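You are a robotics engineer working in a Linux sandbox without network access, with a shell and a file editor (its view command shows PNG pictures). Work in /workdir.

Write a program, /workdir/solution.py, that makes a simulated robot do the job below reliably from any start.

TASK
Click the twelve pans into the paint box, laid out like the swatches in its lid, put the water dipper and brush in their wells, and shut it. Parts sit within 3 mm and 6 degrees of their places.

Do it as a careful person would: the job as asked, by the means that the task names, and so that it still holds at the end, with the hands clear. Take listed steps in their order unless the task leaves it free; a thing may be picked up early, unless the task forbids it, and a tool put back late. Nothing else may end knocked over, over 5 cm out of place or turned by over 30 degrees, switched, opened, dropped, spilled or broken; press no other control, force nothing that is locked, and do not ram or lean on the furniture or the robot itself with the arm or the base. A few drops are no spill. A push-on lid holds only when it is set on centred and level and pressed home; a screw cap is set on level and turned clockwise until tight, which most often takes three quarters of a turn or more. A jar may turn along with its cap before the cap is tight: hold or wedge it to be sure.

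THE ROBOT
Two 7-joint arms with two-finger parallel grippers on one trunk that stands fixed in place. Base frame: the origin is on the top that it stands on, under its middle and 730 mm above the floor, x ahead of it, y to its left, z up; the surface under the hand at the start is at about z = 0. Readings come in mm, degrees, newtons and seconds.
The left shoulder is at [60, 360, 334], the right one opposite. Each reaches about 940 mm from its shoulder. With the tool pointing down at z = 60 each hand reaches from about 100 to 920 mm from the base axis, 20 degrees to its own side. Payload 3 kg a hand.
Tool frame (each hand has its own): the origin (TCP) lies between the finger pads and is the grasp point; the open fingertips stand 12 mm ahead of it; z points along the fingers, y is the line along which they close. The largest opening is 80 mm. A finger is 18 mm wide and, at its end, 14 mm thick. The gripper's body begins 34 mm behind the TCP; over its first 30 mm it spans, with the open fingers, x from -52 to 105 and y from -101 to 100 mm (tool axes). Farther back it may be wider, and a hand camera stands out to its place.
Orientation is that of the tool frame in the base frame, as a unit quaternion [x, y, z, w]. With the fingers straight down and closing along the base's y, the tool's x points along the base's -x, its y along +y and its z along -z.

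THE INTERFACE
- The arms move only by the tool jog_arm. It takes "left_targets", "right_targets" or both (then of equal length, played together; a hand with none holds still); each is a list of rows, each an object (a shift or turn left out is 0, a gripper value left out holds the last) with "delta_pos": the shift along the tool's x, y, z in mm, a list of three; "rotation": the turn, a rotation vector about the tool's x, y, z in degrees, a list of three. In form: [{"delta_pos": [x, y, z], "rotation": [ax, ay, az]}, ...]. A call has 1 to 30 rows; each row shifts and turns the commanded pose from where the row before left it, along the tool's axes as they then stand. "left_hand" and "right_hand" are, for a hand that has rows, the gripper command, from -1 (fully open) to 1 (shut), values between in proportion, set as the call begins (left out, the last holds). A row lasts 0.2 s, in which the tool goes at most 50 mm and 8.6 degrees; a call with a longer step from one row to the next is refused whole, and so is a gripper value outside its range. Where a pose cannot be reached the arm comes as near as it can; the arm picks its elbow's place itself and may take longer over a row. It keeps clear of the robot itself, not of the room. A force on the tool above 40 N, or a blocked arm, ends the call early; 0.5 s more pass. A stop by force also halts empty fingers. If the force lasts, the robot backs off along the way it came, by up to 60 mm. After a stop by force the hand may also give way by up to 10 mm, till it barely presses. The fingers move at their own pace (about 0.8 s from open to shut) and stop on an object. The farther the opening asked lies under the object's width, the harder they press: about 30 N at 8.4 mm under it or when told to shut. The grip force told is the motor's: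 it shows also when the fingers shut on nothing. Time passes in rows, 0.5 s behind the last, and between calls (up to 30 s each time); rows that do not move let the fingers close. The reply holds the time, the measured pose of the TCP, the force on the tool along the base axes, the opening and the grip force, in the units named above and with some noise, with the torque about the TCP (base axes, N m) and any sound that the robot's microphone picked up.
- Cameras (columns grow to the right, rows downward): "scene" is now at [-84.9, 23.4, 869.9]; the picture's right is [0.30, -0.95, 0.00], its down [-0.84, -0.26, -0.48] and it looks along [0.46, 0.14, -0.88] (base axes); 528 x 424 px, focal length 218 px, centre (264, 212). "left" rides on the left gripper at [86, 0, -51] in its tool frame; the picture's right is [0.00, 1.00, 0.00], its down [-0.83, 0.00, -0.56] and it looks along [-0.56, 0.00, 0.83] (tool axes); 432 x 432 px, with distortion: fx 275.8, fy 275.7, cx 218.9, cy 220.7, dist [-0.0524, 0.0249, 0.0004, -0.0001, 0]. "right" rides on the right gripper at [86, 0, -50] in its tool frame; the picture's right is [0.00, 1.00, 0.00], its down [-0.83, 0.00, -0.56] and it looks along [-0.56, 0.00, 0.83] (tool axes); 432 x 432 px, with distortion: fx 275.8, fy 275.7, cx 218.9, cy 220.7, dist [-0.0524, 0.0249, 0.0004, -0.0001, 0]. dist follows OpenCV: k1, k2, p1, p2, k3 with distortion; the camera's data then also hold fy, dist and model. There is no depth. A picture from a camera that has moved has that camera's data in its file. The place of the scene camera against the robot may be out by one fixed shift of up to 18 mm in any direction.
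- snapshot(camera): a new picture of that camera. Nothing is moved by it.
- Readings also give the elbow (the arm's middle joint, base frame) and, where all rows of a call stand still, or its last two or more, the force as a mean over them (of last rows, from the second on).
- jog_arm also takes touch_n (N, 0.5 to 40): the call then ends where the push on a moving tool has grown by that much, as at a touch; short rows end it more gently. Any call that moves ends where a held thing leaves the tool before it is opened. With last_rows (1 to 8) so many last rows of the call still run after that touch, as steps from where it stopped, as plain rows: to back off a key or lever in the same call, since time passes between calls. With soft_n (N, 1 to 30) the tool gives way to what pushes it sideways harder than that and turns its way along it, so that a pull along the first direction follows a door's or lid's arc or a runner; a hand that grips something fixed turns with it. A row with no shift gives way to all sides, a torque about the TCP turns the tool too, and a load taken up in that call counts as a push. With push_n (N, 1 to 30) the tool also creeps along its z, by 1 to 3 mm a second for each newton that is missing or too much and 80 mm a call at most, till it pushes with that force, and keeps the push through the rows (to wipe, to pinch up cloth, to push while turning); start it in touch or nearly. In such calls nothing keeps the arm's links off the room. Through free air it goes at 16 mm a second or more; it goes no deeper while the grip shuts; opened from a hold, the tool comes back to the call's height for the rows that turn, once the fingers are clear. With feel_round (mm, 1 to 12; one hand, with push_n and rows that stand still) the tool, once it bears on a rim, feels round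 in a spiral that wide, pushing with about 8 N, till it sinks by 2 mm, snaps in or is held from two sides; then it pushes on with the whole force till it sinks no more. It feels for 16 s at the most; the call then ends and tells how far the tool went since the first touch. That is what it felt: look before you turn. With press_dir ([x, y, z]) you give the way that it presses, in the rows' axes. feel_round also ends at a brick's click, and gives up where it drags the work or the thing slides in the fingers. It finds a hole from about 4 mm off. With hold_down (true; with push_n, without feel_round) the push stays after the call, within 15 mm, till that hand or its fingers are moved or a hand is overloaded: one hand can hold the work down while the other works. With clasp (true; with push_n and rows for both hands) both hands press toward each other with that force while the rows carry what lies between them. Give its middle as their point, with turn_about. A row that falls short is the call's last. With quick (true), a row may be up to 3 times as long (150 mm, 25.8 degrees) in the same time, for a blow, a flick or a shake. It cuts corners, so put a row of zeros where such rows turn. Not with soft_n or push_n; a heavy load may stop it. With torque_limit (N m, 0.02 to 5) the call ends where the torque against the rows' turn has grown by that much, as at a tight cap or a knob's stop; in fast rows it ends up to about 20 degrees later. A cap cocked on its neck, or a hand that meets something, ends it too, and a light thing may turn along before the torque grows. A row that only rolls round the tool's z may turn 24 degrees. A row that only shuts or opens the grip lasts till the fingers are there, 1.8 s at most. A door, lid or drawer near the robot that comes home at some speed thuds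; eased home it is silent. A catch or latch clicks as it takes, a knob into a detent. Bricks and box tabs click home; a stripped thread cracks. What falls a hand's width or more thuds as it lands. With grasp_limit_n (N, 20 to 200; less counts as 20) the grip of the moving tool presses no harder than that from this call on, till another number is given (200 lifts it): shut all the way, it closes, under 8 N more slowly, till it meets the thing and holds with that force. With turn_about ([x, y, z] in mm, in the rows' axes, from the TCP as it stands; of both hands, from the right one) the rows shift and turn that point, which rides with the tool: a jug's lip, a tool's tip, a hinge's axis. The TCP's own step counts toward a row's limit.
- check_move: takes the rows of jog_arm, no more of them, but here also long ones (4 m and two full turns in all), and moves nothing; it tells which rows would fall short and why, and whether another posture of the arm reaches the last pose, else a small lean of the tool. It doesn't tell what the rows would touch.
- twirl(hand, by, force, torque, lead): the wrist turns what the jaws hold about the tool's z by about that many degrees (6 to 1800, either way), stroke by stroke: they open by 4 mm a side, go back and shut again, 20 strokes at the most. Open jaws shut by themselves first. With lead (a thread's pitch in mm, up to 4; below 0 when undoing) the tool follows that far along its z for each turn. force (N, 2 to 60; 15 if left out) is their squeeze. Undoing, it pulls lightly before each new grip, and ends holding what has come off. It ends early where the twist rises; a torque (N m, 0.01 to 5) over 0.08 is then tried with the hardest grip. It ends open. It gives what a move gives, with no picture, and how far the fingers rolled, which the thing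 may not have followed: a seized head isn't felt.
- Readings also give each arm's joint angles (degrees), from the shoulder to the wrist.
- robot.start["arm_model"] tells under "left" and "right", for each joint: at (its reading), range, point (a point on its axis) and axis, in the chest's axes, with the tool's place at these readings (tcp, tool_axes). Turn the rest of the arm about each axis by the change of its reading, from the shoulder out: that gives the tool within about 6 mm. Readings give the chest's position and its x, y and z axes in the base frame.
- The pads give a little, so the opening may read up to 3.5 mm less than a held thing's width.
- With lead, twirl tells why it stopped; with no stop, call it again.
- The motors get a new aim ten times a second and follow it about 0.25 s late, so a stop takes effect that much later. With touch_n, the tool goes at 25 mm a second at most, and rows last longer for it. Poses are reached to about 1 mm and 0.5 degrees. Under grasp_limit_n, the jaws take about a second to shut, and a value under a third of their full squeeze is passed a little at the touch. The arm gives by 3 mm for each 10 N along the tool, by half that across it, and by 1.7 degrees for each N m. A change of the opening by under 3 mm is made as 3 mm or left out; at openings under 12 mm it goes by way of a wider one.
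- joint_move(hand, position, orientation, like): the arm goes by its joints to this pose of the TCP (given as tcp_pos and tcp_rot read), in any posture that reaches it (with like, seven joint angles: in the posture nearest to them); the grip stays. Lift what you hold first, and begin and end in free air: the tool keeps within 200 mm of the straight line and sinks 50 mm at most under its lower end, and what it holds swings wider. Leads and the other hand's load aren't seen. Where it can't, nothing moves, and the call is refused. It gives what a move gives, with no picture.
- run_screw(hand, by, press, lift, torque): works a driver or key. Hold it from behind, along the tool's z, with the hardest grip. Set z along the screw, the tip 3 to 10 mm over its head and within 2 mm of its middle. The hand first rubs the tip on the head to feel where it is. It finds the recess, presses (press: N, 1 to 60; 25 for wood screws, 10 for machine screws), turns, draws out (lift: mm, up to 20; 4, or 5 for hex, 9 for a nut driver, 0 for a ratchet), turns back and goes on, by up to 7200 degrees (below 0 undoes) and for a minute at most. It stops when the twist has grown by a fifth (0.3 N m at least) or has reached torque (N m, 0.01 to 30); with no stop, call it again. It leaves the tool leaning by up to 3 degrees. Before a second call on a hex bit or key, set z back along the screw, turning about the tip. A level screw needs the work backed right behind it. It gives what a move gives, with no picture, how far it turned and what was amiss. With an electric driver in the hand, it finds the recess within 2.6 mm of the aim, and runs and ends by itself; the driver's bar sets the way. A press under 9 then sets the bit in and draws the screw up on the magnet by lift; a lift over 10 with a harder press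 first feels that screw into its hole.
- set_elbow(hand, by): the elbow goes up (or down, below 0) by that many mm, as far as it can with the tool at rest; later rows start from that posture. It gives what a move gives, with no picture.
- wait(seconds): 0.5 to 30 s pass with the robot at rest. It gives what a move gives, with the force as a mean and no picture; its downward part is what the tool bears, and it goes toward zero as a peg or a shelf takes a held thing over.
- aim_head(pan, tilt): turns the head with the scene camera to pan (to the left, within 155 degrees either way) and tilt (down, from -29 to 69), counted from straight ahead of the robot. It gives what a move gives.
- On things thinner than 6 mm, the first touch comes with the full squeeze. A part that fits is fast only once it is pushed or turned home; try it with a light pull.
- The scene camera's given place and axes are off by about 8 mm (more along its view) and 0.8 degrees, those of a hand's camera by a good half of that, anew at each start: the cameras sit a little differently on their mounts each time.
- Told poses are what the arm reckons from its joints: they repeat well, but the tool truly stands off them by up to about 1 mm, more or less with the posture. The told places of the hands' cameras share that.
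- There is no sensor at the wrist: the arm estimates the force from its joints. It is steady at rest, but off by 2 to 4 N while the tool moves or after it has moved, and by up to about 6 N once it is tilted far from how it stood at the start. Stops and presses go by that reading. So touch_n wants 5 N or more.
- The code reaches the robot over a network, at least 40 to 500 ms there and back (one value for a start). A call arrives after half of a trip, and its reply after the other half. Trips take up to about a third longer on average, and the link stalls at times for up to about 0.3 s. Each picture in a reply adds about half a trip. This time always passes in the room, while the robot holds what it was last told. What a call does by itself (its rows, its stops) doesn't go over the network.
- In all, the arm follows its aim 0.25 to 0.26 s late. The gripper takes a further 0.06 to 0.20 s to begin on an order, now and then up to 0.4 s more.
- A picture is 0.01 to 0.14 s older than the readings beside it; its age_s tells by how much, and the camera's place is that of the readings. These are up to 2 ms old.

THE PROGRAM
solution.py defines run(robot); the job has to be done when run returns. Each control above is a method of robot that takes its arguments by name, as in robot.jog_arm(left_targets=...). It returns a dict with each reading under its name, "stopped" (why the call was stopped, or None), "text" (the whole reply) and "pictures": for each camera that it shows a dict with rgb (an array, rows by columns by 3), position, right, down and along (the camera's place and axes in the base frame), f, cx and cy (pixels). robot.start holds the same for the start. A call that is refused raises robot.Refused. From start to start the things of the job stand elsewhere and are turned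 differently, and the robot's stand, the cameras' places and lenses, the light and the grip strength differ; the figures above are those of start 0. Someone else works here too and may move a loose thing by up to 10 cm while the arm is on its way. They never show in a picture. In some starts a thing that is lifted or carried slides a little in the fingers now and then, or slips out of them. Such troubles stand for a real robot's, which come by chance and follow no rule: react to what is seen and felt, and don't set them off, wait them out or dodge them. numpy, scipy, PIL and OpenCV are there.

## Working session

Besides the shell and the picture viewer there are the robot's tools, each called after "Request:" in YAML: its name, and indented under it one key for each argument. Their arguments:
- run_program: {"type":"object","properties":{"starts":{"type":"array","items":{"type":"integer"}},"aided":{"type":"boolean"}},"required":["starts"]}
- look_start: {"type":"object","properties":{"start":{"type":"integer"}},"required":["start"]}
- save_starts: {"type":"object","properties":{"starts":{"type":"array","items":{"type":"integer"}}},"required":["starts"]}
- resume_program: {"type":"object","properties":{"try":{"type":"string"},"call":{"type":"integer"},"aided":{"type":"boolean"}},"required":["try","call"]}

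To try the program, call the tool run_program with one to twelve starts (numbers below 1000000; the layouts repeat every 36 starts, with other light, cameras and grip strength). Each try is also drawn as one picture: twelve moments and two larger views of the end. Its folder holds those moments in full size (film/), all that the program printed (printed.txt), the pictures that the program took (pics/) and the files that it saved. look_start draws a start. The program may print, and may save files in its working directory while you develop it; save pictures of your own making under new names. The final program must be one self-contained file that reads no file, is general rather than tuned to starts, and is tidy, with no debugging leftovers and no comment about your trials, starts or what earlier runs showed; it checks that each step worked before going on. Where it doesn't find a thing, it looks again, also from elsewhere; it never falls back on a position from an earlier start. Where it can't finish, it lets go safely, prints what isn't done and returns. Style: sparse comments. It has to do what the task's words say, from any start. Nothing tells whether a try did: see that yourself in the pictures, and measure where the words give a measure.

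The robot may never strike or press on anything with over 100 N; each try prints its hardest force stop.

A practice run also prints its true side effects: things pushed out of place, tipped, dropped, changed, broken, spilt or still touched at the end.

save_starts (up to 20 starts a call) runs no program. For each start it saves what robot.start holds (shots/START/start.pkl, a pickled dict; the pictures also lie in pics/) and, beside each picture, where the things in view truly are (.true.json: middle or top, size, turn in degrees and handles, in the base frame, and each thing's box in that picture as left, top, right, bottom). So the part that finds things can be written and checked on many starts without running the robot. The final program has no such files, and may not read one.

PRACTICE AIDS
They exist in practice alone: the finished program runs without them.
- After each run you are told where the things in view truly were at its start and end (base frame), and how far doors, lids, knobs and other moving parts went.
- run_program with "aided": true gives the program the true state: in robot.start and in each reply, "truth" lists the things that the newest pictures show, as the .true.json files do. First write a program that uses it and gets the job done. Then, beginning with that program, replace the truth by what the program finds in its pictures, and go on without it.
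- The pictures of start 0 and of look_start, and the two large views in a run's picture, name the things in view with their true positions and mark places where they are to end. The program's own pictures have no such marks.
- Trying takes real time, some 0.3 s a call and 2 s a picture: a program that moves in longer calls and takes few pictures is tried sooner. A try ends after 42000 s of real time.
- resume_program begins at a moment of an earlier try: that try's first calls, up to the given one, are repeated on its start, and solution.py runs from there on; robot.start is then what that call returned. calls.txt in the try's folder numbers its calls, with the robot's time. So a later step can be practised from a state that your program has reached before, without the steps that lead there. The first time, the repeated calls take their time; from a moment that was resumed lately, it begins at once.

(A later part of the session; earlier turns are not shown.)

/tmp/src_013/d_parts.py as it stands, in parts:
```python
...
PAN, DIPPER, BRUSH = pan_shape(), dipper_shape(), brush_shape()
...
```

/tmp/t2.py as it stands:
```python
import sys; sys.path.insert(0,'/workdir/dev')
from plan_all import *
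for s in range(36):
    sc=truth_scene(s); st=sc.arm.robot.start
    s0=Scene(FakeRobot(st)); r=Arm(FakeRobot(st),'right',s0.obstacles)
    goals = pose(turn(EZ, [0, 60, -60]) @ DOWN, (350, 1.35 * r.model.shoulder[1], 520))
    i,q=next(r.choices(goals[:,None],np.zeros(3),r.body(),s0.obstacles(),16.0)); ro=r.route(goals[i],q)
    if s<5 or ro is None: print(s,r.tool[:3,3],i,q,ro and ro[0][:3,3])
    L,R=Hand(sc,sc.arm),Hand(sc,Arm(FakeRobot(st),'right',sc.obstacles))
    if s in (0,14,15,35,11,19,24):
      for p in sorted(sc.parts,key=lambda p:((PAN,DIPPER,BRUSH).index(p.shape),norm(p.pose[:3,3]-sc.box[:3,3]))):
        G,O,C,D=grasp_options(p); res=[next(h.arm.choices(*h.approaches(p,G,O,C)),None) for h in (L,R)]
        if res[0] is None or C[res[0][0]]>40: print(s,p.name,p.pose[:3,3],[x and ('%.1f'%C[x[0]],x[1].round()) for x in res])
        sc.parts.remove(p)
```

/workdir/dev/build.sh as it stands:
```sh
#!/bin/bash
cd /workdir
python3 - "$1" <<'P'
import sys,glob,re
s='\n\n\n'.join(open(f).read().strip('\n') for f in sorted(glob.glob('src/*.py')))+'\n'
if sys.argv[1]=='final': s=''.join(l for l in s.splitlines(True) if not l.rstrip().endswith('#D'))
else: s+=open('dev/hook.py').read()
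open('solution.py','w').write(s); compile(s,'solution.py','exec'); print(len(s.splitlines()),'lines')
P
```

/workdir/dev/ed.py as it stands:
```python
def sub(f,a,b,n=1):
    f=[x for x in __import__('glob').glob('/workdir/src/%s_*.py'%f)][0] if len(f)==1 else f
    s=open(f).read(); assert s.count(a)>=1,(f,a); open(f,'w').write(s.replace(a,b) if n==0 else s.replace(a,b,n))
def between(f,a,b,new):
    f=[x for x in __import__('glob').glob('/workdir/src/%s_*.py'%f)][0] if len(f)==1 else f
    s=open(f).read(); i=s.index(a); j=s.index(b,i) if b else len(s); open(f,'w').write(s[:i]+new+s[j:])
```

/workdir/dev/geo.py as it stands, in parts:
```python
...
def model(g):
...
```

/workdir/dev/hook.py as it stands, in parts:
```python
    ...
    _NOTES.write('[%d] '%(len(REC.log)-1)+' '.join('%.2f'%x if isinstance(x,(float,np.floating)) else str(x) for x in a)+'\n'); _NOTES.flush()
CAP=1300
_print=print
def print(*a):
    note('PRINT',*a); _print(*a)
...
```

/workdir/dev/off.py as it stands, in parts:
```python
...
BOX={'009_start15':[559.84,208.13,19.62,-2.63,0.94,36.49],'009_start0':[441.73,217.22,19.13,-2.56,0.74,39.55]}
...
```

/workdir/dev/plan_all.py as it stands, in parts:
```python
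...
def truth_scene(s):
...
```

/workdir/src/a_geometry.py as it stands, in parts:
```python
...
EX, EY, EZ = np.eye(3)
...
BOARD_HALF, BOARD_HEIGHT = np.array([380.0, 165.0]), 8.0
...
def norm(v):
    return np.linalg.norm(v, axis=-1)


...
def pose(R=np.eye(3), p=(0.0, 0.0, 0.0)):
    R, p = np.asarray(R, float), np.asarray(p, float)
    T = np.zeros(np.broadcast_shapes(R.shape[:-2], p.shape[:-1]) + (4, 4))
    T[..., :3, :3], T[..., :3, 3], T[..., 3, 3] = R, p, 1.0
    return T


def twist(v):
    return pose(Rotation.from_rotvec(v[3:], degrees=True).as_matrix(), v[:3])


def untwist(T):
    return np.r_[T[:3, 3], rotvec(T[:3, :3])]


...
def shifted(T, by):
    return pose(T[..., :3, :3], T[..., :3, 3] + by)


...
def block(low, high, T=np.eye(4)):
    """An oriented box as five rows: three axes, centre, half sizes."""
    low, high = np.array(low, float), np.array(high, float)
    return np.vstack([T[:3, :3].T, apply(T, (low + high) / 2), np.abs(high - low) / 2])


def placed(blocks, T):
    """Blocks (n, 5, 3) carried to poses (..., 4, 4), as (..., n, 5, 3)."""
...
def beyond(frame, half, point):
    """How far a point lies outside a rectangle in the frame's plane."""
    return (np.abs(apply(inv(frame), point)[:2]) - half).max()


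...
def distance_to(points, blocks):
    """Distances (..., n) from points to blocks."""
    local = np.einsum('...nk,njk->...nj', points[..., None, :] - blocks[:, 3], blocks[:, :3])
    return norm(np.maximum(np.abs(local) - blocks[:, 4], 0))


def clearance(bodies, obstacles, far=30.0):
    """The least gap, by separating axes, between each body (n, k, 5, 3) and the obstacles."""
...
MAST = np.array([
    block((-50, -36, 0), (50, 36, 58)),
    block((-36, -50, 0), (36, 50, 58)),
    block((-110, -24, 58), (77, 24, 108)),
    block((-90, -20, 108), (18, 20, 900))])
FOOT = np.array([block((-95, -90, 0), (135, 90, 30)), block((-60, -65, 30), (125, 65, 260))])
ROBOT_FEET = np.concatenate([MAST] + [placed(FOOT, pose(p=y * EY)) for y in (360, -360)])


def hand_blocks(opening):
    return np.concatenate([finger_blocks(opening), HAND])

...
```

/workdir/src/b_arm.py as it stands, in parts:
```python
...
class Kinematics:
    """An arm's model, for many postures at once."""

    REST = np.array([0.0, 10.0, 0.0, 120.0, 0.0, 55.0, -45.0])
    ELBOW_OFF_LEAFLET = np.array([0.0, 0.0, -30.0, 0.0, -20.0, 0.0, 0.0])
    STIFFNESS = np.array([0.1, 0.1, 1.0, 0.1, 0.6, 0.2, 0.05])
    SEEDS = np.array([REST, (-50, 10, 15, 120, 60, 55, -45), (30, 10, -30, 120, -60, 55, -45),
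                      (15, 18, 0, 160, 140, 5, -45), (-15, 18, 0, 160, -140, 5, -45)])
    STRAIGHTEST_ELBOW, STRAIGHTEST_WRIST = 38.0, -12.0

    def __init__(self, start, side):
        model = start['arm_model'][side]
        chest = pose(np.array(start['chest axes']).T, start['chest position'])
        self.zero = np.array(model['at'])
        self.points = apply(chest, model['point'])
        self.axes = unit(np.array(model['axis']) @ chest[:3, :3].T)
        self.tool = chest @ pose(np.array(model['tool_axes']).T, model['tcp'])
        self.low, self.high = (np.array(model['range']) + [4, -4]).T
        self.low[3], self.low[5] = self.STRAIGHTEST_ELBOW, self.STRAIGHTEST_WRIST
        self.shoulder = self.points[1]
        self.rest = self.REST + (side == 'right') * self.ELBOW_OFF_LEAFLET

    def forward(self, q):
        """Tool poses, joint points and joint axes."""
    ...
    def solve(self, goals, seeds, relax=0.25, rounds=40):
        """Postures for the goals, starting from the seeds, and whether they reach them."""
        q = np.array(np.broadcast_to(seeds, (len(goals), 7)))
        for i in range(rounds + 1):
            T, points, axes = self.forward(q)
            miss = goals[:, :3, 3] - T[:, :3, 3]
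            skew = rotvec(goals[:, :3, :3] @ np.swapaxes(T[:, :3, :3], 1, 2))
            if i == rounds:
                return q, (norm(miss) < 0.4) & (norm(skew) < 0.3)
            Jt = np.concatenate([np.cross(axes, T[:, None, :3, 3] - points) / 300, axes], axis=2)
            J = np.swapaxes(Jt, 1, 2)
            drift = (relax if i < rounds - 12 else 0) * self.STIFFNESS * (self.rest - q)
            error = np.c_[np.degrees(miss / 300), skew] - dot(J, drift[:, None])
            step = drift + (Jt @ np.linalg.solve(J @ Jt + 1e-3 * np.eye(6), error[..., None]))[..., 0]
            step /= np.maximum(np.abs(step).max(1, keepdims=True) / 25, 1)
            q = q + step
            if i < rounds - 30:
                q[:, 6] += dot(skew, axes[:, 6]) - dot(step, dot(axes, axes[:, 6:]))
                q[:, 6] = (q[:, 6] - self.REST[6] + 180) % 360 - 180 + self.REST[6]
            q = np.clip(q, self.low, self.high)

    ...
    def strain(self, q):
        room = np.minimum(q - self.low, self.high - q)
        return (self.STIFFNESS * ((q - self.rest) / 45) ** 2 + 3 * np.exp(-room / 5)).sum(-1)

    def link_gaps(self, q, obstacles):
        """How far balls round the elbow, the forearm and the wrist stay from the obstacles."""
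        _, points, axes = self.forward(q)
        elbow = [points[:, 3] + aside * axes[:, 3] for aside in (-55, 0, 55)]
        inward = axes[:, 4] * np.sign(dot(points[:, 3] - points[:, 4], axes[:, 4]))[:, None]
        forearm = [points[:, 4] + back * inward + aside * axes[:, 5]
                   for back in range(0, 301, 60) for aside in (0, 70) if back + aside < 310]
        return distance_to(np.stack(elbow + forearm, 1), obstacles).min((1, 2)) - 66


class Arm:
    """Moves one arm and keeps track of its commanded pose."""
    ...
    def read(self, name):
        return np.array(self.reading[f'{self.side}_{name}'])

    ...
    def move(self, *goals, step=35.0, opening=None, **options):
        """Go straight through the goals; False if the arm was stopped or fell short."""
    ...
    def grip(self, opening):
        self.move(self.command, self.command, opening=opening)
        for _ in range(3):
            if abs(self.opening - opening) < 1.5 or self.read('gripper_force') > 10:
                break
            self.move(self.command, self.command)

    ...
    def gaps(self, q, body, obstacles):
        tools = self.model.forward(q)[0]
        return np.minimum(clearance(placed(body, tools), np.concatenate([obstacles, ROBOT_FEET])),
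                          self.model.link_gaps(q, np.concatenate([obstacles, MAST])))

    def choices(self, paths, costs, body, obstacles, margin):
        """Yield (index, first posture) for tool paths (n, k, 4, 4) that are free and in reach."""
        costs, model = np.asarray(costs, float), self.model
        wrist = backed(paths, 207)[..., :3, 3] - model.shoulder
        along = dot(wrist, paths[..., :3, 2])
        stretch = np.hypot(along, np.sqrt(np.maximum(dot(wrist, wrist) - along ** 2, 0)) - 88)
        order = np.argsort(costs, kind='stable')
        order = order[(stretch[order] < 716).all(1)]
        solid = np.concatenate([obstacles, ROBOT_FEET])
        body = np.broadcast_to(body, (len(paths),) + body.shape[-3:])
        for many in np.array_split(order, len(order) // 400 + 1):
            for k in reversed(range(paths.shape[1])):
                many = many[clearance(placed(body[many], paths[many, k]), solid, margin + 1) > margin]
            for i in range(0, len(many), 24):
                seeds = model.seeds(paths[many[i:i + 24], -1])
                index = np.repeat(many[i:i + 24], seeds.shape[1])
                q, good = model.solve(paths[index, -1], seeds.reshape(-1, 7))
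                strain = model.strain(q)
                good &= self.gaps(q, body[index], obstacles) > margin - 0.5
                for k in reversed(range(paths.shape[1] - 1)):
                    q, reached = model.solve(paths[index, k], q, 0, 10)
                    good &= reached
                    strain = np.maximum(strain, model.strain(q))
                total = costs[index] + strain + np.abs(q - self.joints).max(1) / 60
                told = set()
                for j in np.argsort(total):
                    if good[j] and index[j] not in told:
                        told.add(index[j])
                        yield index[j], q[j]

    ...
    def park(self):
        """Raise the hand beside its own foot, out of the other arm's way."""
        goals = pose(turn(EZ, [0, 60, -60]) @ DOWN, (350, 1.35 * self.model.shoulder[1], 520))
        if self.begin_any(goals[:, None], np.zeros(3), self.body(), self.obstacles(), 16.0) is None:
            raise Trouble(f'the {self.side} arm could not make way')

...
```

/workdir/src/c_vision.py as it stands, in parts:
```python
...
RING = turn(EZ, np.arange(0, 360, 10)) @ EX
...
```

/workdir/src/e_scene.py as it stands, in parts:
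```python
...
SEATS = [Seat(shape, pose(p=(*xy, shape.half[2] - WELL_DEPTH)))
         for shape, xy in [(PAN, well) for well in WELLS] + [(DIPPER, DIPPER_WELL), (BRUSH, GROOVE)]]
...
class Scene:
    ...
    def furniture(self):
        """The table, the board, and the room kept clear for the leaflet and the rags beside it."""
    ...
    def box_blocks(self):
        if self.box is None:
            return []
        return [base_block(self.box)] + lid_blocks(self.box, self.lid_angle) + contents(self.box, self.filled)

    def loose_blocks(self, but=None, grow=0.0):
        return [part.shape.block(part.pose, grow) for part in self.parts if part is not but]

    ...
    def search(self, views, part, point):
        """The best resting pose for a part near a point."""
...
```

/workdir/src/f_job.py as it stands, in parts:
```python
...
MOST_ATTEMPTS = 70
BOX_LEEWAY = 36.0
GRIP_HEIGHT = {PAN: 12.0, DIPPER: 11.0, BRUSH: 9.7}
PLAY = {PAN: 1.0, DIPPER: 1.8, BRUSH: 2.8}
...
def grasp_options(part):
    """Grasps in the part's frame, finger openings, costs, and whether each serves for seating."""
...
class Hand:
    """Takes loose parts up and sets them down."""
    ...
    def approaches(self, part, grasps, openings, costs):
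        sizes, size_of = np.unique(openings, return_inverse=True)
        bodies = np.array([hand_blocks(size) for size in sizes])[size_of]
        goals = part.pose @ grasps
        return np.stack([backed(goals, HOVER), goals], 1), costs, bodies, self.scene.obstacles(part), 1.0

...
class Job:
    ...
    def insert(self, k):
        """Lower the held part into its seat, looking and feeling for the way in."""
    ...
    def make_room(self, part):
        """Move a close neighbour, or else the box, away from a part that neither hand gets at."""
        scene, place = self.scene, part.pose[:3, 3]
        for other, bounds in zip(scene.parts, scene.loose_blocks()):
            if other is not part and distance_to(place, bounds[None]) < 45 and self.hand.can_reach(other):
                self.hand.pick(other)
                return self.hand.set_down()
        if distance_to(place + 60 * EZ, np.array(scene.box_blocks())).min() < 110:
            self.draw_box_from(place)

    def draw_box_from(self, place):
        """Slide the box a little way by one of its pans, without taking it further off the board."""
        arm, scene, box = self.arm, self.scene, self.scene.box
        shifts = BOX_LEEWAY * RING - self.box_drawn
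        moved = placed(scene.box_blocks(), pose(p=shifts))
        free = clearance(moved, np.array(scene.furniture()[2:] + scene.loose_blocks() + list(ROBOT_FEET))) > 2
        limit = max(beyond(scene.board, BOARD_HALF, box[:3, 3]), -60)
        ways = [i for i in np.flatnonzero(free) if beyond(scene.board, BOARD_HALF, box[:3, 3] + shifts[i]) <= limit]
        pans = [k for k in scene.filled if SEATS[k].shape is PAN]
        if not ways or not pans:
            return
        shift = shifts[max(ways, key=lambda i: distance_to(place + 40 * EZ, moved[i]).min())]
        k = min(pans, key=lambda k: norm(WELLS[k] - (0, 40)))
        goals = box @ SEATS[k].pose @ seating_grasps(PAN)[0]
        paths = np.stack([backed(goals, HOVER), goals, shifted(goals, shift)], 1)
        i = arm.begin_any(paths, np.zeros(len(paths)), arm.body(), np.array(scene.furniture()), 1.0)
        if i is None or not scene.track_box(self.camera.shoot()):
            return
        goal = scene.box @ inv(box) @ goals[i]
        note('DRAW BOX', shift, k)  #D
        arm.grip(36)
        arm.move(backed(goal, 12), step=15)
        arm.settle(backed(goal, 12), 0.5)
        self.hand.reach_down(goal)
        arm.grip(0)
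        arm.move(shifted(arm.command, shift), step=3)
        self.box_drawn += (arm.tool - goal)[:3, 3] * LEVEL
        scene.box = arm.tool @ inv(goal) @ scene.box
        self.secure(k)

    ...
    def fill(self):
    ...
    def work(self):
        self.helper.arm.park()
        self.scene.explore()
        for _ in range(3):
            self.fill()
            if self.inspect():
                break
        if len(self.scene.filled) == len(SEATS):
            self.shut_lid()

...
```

```bash
cd /workdir && grep -n "STOW\|PRINT\|DRAW\|REFUSED\|no look\|BLOCK\|grasp right\|regain" runs/014_start0/notes.txt | cut -c1-150 | tail -22; grep -A16 "DRAW" runs/014_start0/notes.txt | cut -c1-170 | head -40; echo; grep -B6 -A8 "PRINT Try" runs/014_start14/notes.txt | cut -c1-220
```

```text
206:[471] STOW pan 8 0.00 [812.08 300.16   6.62] 4 t 597.10
223:[510] STOW pan 6 0.00 [113.81  97.02  14.22] 4 t 644.50
234:[543] STOW pan 6 0.00 [244.42  51.61  14.48] 5 t 698.50
251:[583] STOW pan 2 0.00 [222.34 334.32   6.45] 3 t 747.50
253:[589] DRAW BOX [ 12.31 -33.83   0.  ] 3
258:[606] PRINT Trying again: no way to take hold of a pan.
261:[627] STOW pan 2 0.00 [222.32 334.34   6.42] 4 t 808.10
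263:[633] DRAW BOX [ 1.   -2.21  0.  ] 3
268:[649] PRINT Trying again: no way to take hold of a pan.
270:[656] STOW pan 2 0.00 [222.37 334.35   6.36] 5 t 848.50
272:[662] DRAW BOX [ 0.51 -2.06  0.  ] 3
277:[679] PRINT Trying again: no way to take hold of a pan.
288:[762] STOW pan 2 0.00 [222.21 334.52   6.16] 10 t 1057.50
290:[768] DRAW BOX [ 0.18 -1.87  0.  ] 3
295:[784] PRINT Trying again: no way to take hold of a pan.
297:[790] STOW pan 2 0.00 [222.24 334.55   6.22] 11 t 1096.90
299:[796] DRAW BOX [ 0.7  -2.27  0.  ] 3
304:[812] PRINT Trying again: no way to take hold of a pan.
314:[893] STOW dipper 12 0.00 [152.22 -36.42  16.35] 0 t 1299.50
325:[920] STOW brush 13 0.00 [729.11 -22.16  13.67] 0 t 1333.30
349:[949] PRINT Not done: 1 pan not in place, lid not shut.
350:[949] PRINT cpu 333 s, wall 1487 s, 950 calls, 145 pictures
[589] DRAW BOX [ 12.31 -33.83   0.  ] 3
[601]   top -0.10 heard: snap
[601]   press [0. 0. 0.] [0.  1.1 2.2] [421.2 214.1  39.5] heard: snap
[606]   track box [-1.46  0.05 -0.08 -0.59 -0.06 -1.51] 0.93
[606]   seated 3 [ 0.06 -0.   -0.23 -0.16  0.43  0.41] [75.46  0.76]
[606] PRINT Trying again: no way to take hold of a pan.
[623]   place dipper [337.46 193.03  44.56] tilt 90 ev 14 m 0.27 3 0
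[627]   place pan [222.32 334.34   6.42] tilt 0 ev 349 m 0.80 1 3
[627] STOW pan 2 0.00 [222.32 334.34   6.42] 4 t 808.10
[633]   track box [ 0.33 -0.05  0.   -0.09 -0.01 -0.  ] 0.93
[633] DRAW BOX [ 1.   -2.21  0.  ] 3
[644]   top -0.48 heard: snap
[644]   press [0. 0. 0.] [0.1 1.6 2.6] [421.1 214.7  39.4] heard: snap
[649]   track box [-0.66 -0.17 -0.55 -0.17 -0.   -0.25] 0.94
[649]   seated 3 [ 0.04 -0.03 -0.22 -0.19  0.55  0.19] [77.27  0.78]
[649] PRINT Trying again: no way to take hold of a pan.
[656]   place pan [222.37 334.35   6.36] tilt 0 ev 403 m 0.84 1 3
[656] STOW pan 2 0.00 [222.37 334.35   6.36] 5 t 848.50
[662]   track box [-0.02 -0.01 -0.34 -0.08 -0.03 -0.02] 0.93
[662] DRAW BOX [ 0.51 -2.06  0.  ] 3
[674]   top -0.57 heard: snap
[674]   press [0. 0. 0.] [0.5 0.7 2.3] [421.2 214.4  39.3] heard: snap
[679]   track box [-0.54  0.18 -0.76 -0.24  0.1  -0.19] 0.94
[679]   seated 3 [-0.02 -0.09 -0.11 -0.08  0.57  0.25] [76.28  0.77]
[679] PRINT Trying again: no way to take hold of a pan.
[711]   place brush [729.45 -21.7   13.43] tilt 0 ev 130 m 0.59 1 0
[711]   place pan [222.35 334.35   6.35] tilt 0 ev 452 m 0.77 2 3
[711]   place dipper [152.18 -36.25  16.2 ] tilt 0 ev 103 m 0.50 2 0
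[735]   place brush [729.31 -22.04  13.65] tilt 0 ev 270 m 0.61 2 1
[735]   place pan [222.37 334.39   6.33] tilt 0 ev 406 m 0.76 2 3
[735]   place dipper [152.2  -36.19  16.2 ] tilt 0 ev 163 m 0.54 1 2
[744] tray [(array([365., 171.,  23.]), 177, np.float64(0.67)), (array([472., 187.,  27.]), 106, np.float64(0.33)), (array([456., 241.,  23.]), 84, np.float64(0.41)), (ar
[744]   place pan [458.47 240.69  19.4 ] tilt 3 ev 25 m 0.40 3 0
[757] tray [(array([372., 215.,  19.]), 72, np.float64(0.12)), (array([393., 230.,  19.]), 72, np.float64(0.13)), (array([362., 208.,  21.]), 72, np.float64(0.2)), (array
[762]   place pan [222.21 334.52   6.16] tilt 0 ev 335 m 0.75 1 3
[762] STOW pan 2 0.00 [222.21 334.52   6.16] 10 t 1057.50
--
[768] DRAW BOX [ 0.18 -1.87  0.  ] 3
[779]   top -0.28 heard: snap
[779]   press [0. 0. 0.] [0.3 1.4 1.1] [419.8 214.6  39.5] heard: snap

[267]   place pan [327.57 141.92  14.07] tilt 0 ev 402 m 0.83 1 3
[267] STOW pan 1 0.00 [327.57 141.92  14.07] 5 t 296.90
[269] grasp left direct [  0.   0.  12. 180.  -0.   0.] cost 0.00 lean 0.00 [ 25.9   6.3  11.1 164.7  -8.6   9.1 -76.3]
[272]   hover [ 0.03 -0.11 -0.22  0.   -0.05 -0.04] 0.94 [327.68 141.88  13.85]
[275]   gripped 29.20 30.00 [-0.01  0.15  0.08]
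[278]    call joint_move ['stopped (left hand): the held thing left the tool; the commanded pose is now the measured one']
[278] PRINT Trying again: the part slipped out of the fingers.
[283]   place dipper [266.76 -20.72  16.28] tilt 0 ev 214 m 0.58 1 2
[283]   place pan [217.28 260.85   6.48] tilt 0 ev 288 m 0.77 1 2
[283]   place pan [224.69 131.11  13.83] tilt 0 ev 431 m 0.94 1 3
[283]   place pan [341.73  59.14  14.2 ] tilt 0 ev 378 m 0.72 1 3
[283]   place pan [332.99 144.52  14.49] tilt 0 ev 109 m 0.88 1 0
[286]   place pan [341.78  59.    14.24] tilt 0 ev 407 m 0.82 1 3
[286]   place pan [332.89 144.12  13.78] tilt 0 ev 209 m 0.91 1 1
[286] STOW pan 11 0.00 [341.78  59.    14.24] 5 t 320.50
--
[445]   seated 2 [ 0.14  0.    0.02 -0.17 -0.18 -0.07] [83.59  0.81]
[450]   place pan [217.27 261.02   6.4 ] tilt 0 ev 394 m 0.84 1 3
[450] STOW pan 4 0.00 [217.27 261.02   6.4 ] 4 t 500.90
[452] grasp left direct [  0.   0.  12. 180.  -0.   0.] cost 0.00 lean 0.00 [ 10.7   8.6  38.2 166.9 138.1  -8.2 112.3]
[455]   hover [ 0.06  0.26 -0.63 -0.    0.01  0.14] 0.89 [217.22 261.29   5.77]
[458]   gripped 29.20 30.00 [0.41 0.67 0.15]
[459] PRINT Trying again: no way to carry a pan to its well.
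[461]    REFUSED joint_move it found no way there; nothing moved
[462]    REFUSED joint_move it found no way there; nothing moved
[466] set down [340.   145.    15.04] lean 3.00 tilt 2.93
[475]   place pan [339.71 144.99  14.44] tilt 0 ev 110 m 0.88 1 0
[475] STOW pan 4 0.00 [339.71 144.99  14.44] 5 t 531.60
[477] grasp left direct [  0.   0.  12. 180.  -0.   0.] cost 0.00 lean 0.00 [ 34.9   6.7   2.4 163.6  -1.2   9.7   8.7]
[480]   hover [ 0.02 -0.27 -0.35 -0.02  0.01 -0.11] 0.92 [339.83 145.23  14.09]
[483]   gripped 29.20 30.00 [ 0.22  0.56 -0.03]
```

View /workdir/runs/014_start0/film.png

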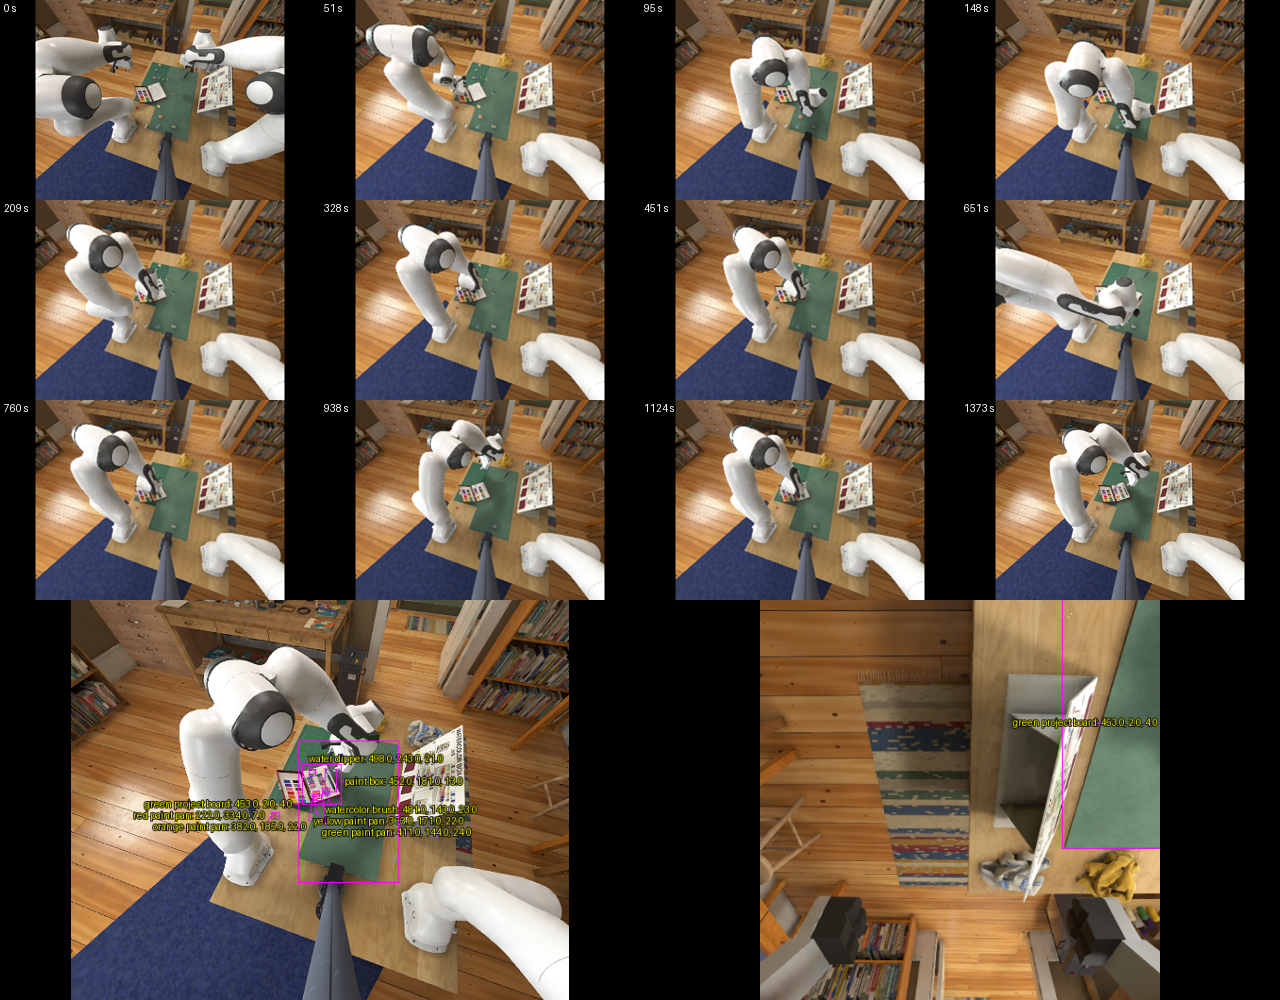

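```bash
cd /workdir && python3 - <<'E'
import sys; sys.path.insert(0,'dev')
from ed import *
between('b','    ELBOW_OFF_LEAFLET','    STIFFNESS','')
between('b','    SEEDS = np','    STRAIGHTEST_ELBOW,','''    SEEDS = np.array([REST, (-50, 10, 15, 120, 60, 55, -45), (30, 10, -30, 120, -60, 55, -45),
                      (-35, 10, 45, 120, -30, 55, -45), (35, 10, -45, 120, 30, 55, -45)])
''')
sub('b',"        self.rest = self.REST + (side == 'right') * self.ELBOW_OFF_LEAFLET\n",'')
sub('b','(self.rest - q)','(seeds - q)')
sub('b','(q - self.rest)','(q - self.REST)')
sub('b','"""Postures for the goals, starting from the seeds, and','"""Postures for the goals, near to the seeds, and')
sub('b','''                strain = model.strain(q)
''','''                strain = model.strain(q) + 3 * np.exp(-model.link_gaps(q, obstacles) / 15)
''')
sub('b','''obstacles).min((1, 2)) - 66''','''np.concatenate([obstacles, MAST])).min((1, 2)) - 66''')
sub('b','self.model.link_gaps(q, np.concatenate([obstacles, MAST])))','self.model.link_gaps(q, obstacles))')
sub('f','arm.move(shifted(arm.command, shift), step=3)','arm.move(shifted(arm.command, 0.7 * EZ), shifted(arm.command, shift + 0.7 * EZ), step=3)')
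E
cat > /tmp/t4.py <<'E'
import sys; sys.path.insert(0,'/workdir/dev')
from plan_all import *
for s,nm in ((0,'red'),(35,'brush'),(14,'brush')):
  sc=truth_scene(s); p=[p for p in sc.parts if nm in p.name][0]; sc.parts=[p]
  if s==0: sc.box=shifted(twist(np.array(BOX['009_start0'])),(12,-33,0))
  G,O,C,D=grasp_options(p)
  for h in (Hand(sc,Arm(sc.arm.robot,'right',sc.obstacles)),Hand(sc,sc.arm)):
    paths,costs,B,obs,m=h.approaches(p,G,O,C); model=h.arm.model
    n=0
    for i,q in h.arm.choices(paths,costs,B,obs,m):
        q,_=model.solve(paths[i,1:],q,0,10)
        print(s,h.arm.side,untwist(G[i])[:3],'%.0f'%C[i],q.round(),model.link_gaps(q,obs),h.arm.gaps(q,B[i],obs),model.forward(q)[1][0,3].round()); n+=1
        if n>3: break
E
timeout 100 python3 /tmp/t4.py;  timeout 300 python3 -u dev/plan_all.py | cut -c1-190 | sed 's/ lid.*\]\] / /' | grep "NONE\|RIGHT\|lid\|\["; sed -n '/STOW pan 4/,+22p' runs/014_start0/notes.txt | grep -v "press\|call" | cut -c1-200 | head -24; grep -A12 "STOW brush" runs/014_start14/notes.txt | cut -c1-200
```

```text
0 right [ -0.   -10.09   9.44] 38 [[ 76.  54.   1.  85.   9.  38. 111.]] [4.45] [1.38] [134. -65. 453.]
0 right [-0.   -9.56 10.91] 39 [[ 75.  54.   1.  85.   9.  38. 111.]] [4.74] [1.77] [134. -66. 455.]
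0 right [ -0.   -10.09  11.94] 39 [[ 76.  54.   1.  85.   9.  38. 111.]] [4.59] [1.38] [134. -66. 455.]
0 right [ 0.38 -9.23 11.76] 42 [[ 73.  52.   5.  91.  17.  29. 115.]] [15.87] [1.43] [143. -72. 464.]
35 right [40.78 -0.59 10.63] 40 [[ 26.  78. -11.  42.  20.  47. -24.]] [1.82] [1.82] [ 359. -229.  321.]
35 right [41.42  0.73 11.06] 42 [[ 32.  76. -25.  52.  64.  44. 105.]] [25.38] [1.41] [ 352. -215.  339.]
35 right [40.62 -0.56 11.47] 41 [[  12.   73.   16.   56.  -12.   31. -195.]] [11.92] [2.16] [ 374. -270.  351.]
35 right [39.77 -0.38 11.76] 40 [[ 35.  82. -33.  39.  45.  52. -30.]] [2.05] [2.05] [ 351. -215.  307.]
14 right [-38.5    0.    11.06] 36 [[ 29.  76. -25.  50.  64.  46. 102.]] [36.84] [1.41] [ 360. -231.  337.]
14 right [-55.5    0.    11.06] 38 [[ 17.  69.  -1.  59.  39.  36. 105.]] [29.01] [1.41] [ 371. -266.  368.]
14 right [-54.68   0.    11.47] 37 [[ 31.  76. -28.  51.  57.  50. 108.]] [46.78] [2.16] [ 358. -227.  342.]
14 right [-16.45   1.09  11.47] 38 [[ 24.  78.  -9.  45.  25.  38. -32.]] [6.] [2.16] [ 363. -238.  321.]
0 14 8.3s NONE red pa [222. 334.] t0|f|f|f
1 14 4.2s f|f|f|f|purple [64. 57.] t25 c9 l25
2 14 3.9s f|f|f|f|f|waterc [862. -39.] t0 c16 l30
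3 14 3.9s f|gray p [866. 190.] t90 c18 l14|f|f|f
11 14 4.2s f|f|f|teal p [ 56. 134.] t90 c27 l45
14 13 3.9s f|f|RIGHT waterc
15 14 4.0s f|f|f|gray p [904. 183.] t31 c14 l31|f|waterc [835. -37.] t0 c15 l30
19 14 3.7s f|f|f|beige  [926. 246.] t90 c40 l37
28 14 5.0s f|f|beige  [849. 197.] t90 c18 l14|f|waterc [799. -85.] t0 c9 l23
34 14 4.9s f|f|f|f|waterc [782. -24.] t0 c13 l15
35 11 3.3s f|f|f|f|f|RIGHT waterc
[193] STOW pan 4 0.00 [241.7   54.92  17.56] 2 t 269.40
[195] grasp left FETCH [ -6.94   0.     0.91 135.33  -0.   118.68] cost 36.75 lean 7.50 [ 48.4   8.1   9.9 168.    0.8  -3.6 -11.4]
[198]   hover [ 0.04 -0.01  0.04  0.06 -0.01 -0.01] 0.77 [241.69  54.96  17.52]
[201]   gripped 29.40 30.00 [-0.08  0.62  0.41]
[206] set down [242.    55.    18.96] lean 45.00 tilt 37.33
[213]   place pan [247.57  51.91  14.48] tilt 0 ev 110 m 0.88 1 0
[213] STOW pan 4 0.00 [247.57  51.91  14.48] 3 t 292.10
[215] grasp left direct [  0.   0.  12. 180.  -0.   0.] cost 0.00 lean 0.00 [ 57.3   7.5   1.1 162.1  -1.3  10.5  29.7]
[218]   hover [-0.05  0.07 -0.22 -0.02 -0.03 -0.09] 0.91 [247.58  51.83  14.26]
[221]   gripped 29.20 30.00 [-0.23  0.12  0.26]
[228]   track box [ 0.45  0.02  0.06  0.02 -0.21 -0.01] 0.85
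[228]   held [  0.15   0.   -12.04   0.     0.15 179.92] slide [0.01 0.06 0.21] [ 0.01  0.32 -0.07] [52.78 52.78 -8.14]
[231]   above [ 0.14  0.07 -0.97] [ 0.07  0.31 -0.02]
[232]   touch [ 0.31 -0.31  0.91] [-0.6  1.3  3.8]
[238]   top 1.67 
[245]   track box [-0.23 -1.17  0.09 -0.06  0.02 -0.59] 0.88
[245]   seated 4 [ 0.13 -0.05  0.07 -0.03  0.06 -0.02] [50.9   0.46]
[248]   place pan [603.79 299.37   6.59] tilt 0 ev 304 m 0.77 1 3
[248]   place pan [627.33 252.05   6.82] tilt 0 ev 309 m 0.78 1 3
[635] STOW brush 13 0.00 [865.51 -46.79  13.22] 0 t 717.90
[638] grasp right FETCH [-38.5   -0.    11.07 173.87  -0.    46.59] cost 36.04 lean 30.01 [ 13.9  64.4   3.7  63.8  33.2  35.8 107. ]
[642]   gripped 11.80 12.50 [ 0.02 -0.21  0.59]
[647] set down [340.   -65.    17.21] lean 33.00 tilt 2.84
[657]   place brush [340.15 -66.3   13.36] tilt 0 ev 120 m 0.56 1 0
[657] STOW brush 13 0.00 [340.15 -66.3   13.36] 0 t 754.10
[659] grasp left direct [-14.    0.    9.7   0.  180.    0. ] cost 0.00 lean 0.01 [ 45.1  23.2   8.9 134.5  -8.7  22.7 -88.5]
[662]   hover [ 0.57 -0.28  0.08  0.    0.02 -0.05] 0.37 [339.52 -66.34  13.44]
[665]   gripped 11.80 12.50 [-0.46 -0.42  0.54]
[672]   track box [ 0.05  0.04  0.17  0.08  0.04 -0.01] 0.90
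[672]   held [ 13.59   0.   -10.2   -0.19   0.18  -0.02] slide [ 0.01 -0.3  -0.31] [0.01 0.11 0.23] [68.51 68.5  54.11]
[678]   above [-0.34  0.11  0.31] [-0.14 -0.22  0.21]
[679]   touch [ 0.44 -0.23  2.11] [ 0.4 -1.6  0.9]
[684]   track box [ 0.03 -0.01 -0.44  0.09  0.03  0.02] 0.92
[684]   seated 13 [-1.17 -0.03  0.64 -0.36  0.11  0.32] [90.2   0.49]
[687]   track box [-0.3  -0.21  0.36  0.    0.01  0.06] 0.94
[687]   seated 0 [ 0.01 -0.02 -0.07 -0.11 -0.07 -0.11] [75.16  0.75]
[687]   seated 1 [ 0.03  0.05 -0.06 -0.08 -0.24 -0.15] [80.04  0.79]
```

```bash
cd /workdir && python3 - <<'E'
import sys; sys.path.insert(0,'dev')
from ed import *
between('a','FOOT = np','ROBOT_FEET =','''FOOT = np.array([
    block((-95, -90, 0), (135, 90, 30)),
    block((-60, -65, 30), (100, 65, 260)),
    block((-60, -40, 30), (125, 40, 260))])
PARKED_SHOULDER = block((2, -130, 275), (118, 130, 700))
''')
sub('b','''        self.shoulder = self.points[1]
''','''        self.shoulder = self.points[1]
        self.trunk = np.r_[MAST, placed([*FOOT, PARKED_SHOULDER], pose(p=-self.shoulder * EY))]
''')
sub('b','np.concatenate([obstacles, MAST])).min','np.r_[obstacles, self.trunk]).min')
sub('b','(350, 1.35 * self.model.shoulder[1], 520)','(350, self.model.shoulder[1], 560)')
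sub('b','Raise the hand beside its own foot','Raise the hand before its own shoulder')
between('f','''        if distance_to(place + 60 * EZ''','''        k = min(pans, key''','''        if distance_to(place + 60 * EZ, np.array(scene.box_blocks())).min() < 150:
            shifts, centre = 36 * RING, scene.box[:3, 3]
            moved = placed(scene.box_blocks(), pose(p=shifts))
            free = clearance(moved, np.array(scene.furniture()[2:] + scene.loose_blocks() + list(ROBOT_FEET))) > 2
            limit = max(beyond(scene.board, BOARD_HALF, centre), -60)
            ways = [i for i in np.flatnonzero(free) if beyond(scene.board, BOARD_HALF, centre + shifts[i]) <= limit]
            if ways:
                self.draw_box(shifts[max(ways, key=lambda i: distance_to(place + 40 * EZ, moved[i]).min())])

    def draw_box(self, shift):
        """Slide the box by one of its pans."""
        arm, scene, box = self.arm, self.scene, self.scene.box
        pans = [k for k in scene.filled if SEATS[k].shape is PAN]
        if not pans:
            return
''')
sub('f','BOX_LEEWAY = 36.0\n','')
sub('f','''            self.fill()
''','''            self.fill()
            if norm(self.box_drawn) > 25:
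                self.draw_box(-self.box_drawn)
''')
sub('f',"        arm.grip(36)\n","        arm.grip(36)\n        arm.sounds = ''\n")
E
cat > /tmp/t4.py <<'E'
import sys; sys.path.insert(0,'/workdir/dev')
from plan_all import *
sc=truth_scene(0); p=[p for p in sc.parts if 'red' in p.name][0]; sc.parts=[p]; sc.box=twist(np.array(BOX['009_start0']))
job=Job(sc.arm.robot); job.scene=sc
def db(shift): print('shift',shift); sc.box=shifted(sc.box,shift)
job.draw_box=db
for step in range(4):
  job.make_room(p)
  G,O,C,D=grasp_options(p)
  for h in (Hand(sc,Arm(sc.arm.robot,'right',sc.obstacles)),Hand(sc,sc.arm)):
    paths,costs,B,obs,m=h.approaches(p,G,O,C); model=h.arm.model
    n=0
    for i,q in h.arm.choices(paths,costs,B,obs,m):
        q,_=model.solve(paths[i,1:],q,0,10)
        print(h.arm.side,untwist(G[i])[:3],'%.0f'%C[i],q.round(),model.link_gaps(q,obs),h.arm.gaps(q,B[i],obs),model.forward(q)[1][0,3].round()); n+=1
        if n>1: break
E
timeout 200 python3 /tmp/t4.py
```

```text
shift [ 23.14 -27.58   0.  ]
right [-0. -0.  7.] 37 [[  49.   63.   37.   81.  -44.   51. -195.]] [3.92] [1.2] [229. -93. 417.]
right [-0.  -0.   9.5] 38 [[  48.   63.   37.   81.  -44.   51. -195.]] [3.39] [3.39] [229. -94. 418.]
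shift [ 23.14 -27.58   0.  ]
right [ 0.    4.21 10.16] 35 [[ 52.  56.  25.  93.   2.  27. 106.]] [15.09] [1.85] [ 219. -100.  451.]
right [ 0.    3.5  11.06] 35 [[59. 53. 18. 93. 31. 28. 83.]] [13.98] [2.41] [195. -90. 459.]
left [-4.95  0.    9.95] 34 [[  5.  17. -12. 166.  46.  45.  -7.]] [115.6] [1.39] [232. 363. 612.]
left [ 0. -0.  7.] 35 [[ -19.   18.    9.  166. -147.    5. -199.]] [79.69] [1.2] [230. 404. 609.]
shift [ 23.14 -27.58   0.  ]
right [ 0.  0. 12.] 0 [[  49.   62.   37.   81.  -43.   51. -130.]] [1.87] [1.87] [227. -93. 421.]
right [ 0.  0. 12.] 6 [[  49.   62.   37.   81.  -43.   51. -130.]] [1.87] [1.87] [227. -93. 421.]
left [-0.  0.  7.] 30 [[ 37.  18.  -9. 166. 147.   5. 110.]] [82.9] [1.2] [208. 265. 609.]
left [-4.95  0.    9.95] 34 [[  5.  17. -12. 166.  46.  45.  -7.]] [139.89] [1.39] [232. 363. 612.]
shift [ 23.14 -27.58   0.  ]
right [ 0.  0. 12.] 0 [[  49.   62.   37.   81.  -43.   51. -130.]] [1.87] [1.87] [227. -93. 421.]
right [ 0.  0. 12.] 6 [[  49.   62.   37.   81.  -43.   51. -130.]] [1.87] [1.87] [227. -93. 421.]
left [-0.  0.  7.] 30 [[ 37.  18.  -9. 166. 147.   5. 110.]] [100.57] [1.2] [208. 265. 609.]
left [-4.95  0.    9.95] 34 [[  5.  17. -12. 166.  46.  45.  -7.]] [158.64] [1.39] [232. 363. 612.]
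```

```bash
cd /workdir && sed -i 's/^CAP=1300/CAP=1500/' dev/hook.py && dev/build.sh dev && sed -i 's/(350, 1.35 \* r.model.shoulder\[1\], 520)/(350, r.model.shoulder[1], 560)/; s/if s in (0,14,15,35,11,19,24)/if 0/' /tmp/t2.py && python3 /tmp/t2.py
cat > dev/rep.py <<'E'
"""summary of runs: events worth a look"""
import sys,re,glob,numpy as np
for pat in sys.argv[1:]:
  for d in sorted(glob.glob(f'/workdir/runs/{pat}*')):
    try: N=open(d+'/notes.txt').read().split('\n')
    except OSError: continue
    print('==',d.split('/')[-1])
    seated=[]; tr=[]; touch=[]; pf=[]; snaps=0; dbt=[]
    for l in N:
        if re.search(r'PRINT|DRAW|REFUSED|no look|BLOCK|grasp right|regain|tray|out of reach|thud|stopped.*force|blocked',l): print('  ',l[:130])
        m=re.search(r'seated (\d+) \[(.*?)\] \[(.*?)\]',l)
        if m:
            o=np.array(m[2].split(),float); e=np.array(m[3].split(),float); k=int(m[1])
            if e[0]<32 or e[1]<0.3 or np.linalg.norm(o[:3])>(0.85 if k<12 else 1.5 if k==12 else 2.3) or np.linalg.norm(o[3:])>4: print('  ',l[:130])
        m=re.search(r'track box.*\] (\S+)$',l)
        if m: tr.append(float(m[1]))
        m=re.search(r'STOW pan \S+ (\S+)',l)
        if m and float(m[1])>0: print('  ',l[:130])
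        m=re.search(r'press \[(.*?)\]',l)
        if m: pf.append(np.linalg.norm(np.array(m[1].split(),float)))
        if 'call' in l and 'snap' in l: snaps+=1
    print('   min track %.2f, max press %.0f, snaps %d, set downs %d'%(min(tr or [0]),max(pf or [0]),snaps,sum('set down' in l for l in N)))
E
```

```text
1863 lines
0 [570.2 -39.2 273.2] 0 [ -2.92 -44.29   1.62 124.08   1.15 100.2   -1.53] [570.2 -39.2 273.2]
1 [557.9 -49.5 336.9] 0 [ -2.85 -44.28   1.58 124.06   1.12 100.21  -1.51] [557.9 -49.5 336.9]
2 [ 551.5 -109.8  329.2] 0 [ -2.76 -44.24   1.54 124.03   1.09 100.19  -1.47] [ 551.5 -109.8  329.2]
3 [634.  -77.8 283.6] 0 [ -2.68 -44.27   1.5  124.1    1.06 100.16  -1.43] [634.  -77.8 283.6]
4 [568.4  53.2 283.4] 0 [ -2.66 -44.26   1.46 124.04   1.04 100.21  -1.41] [568.4  53.2 283.4]
```

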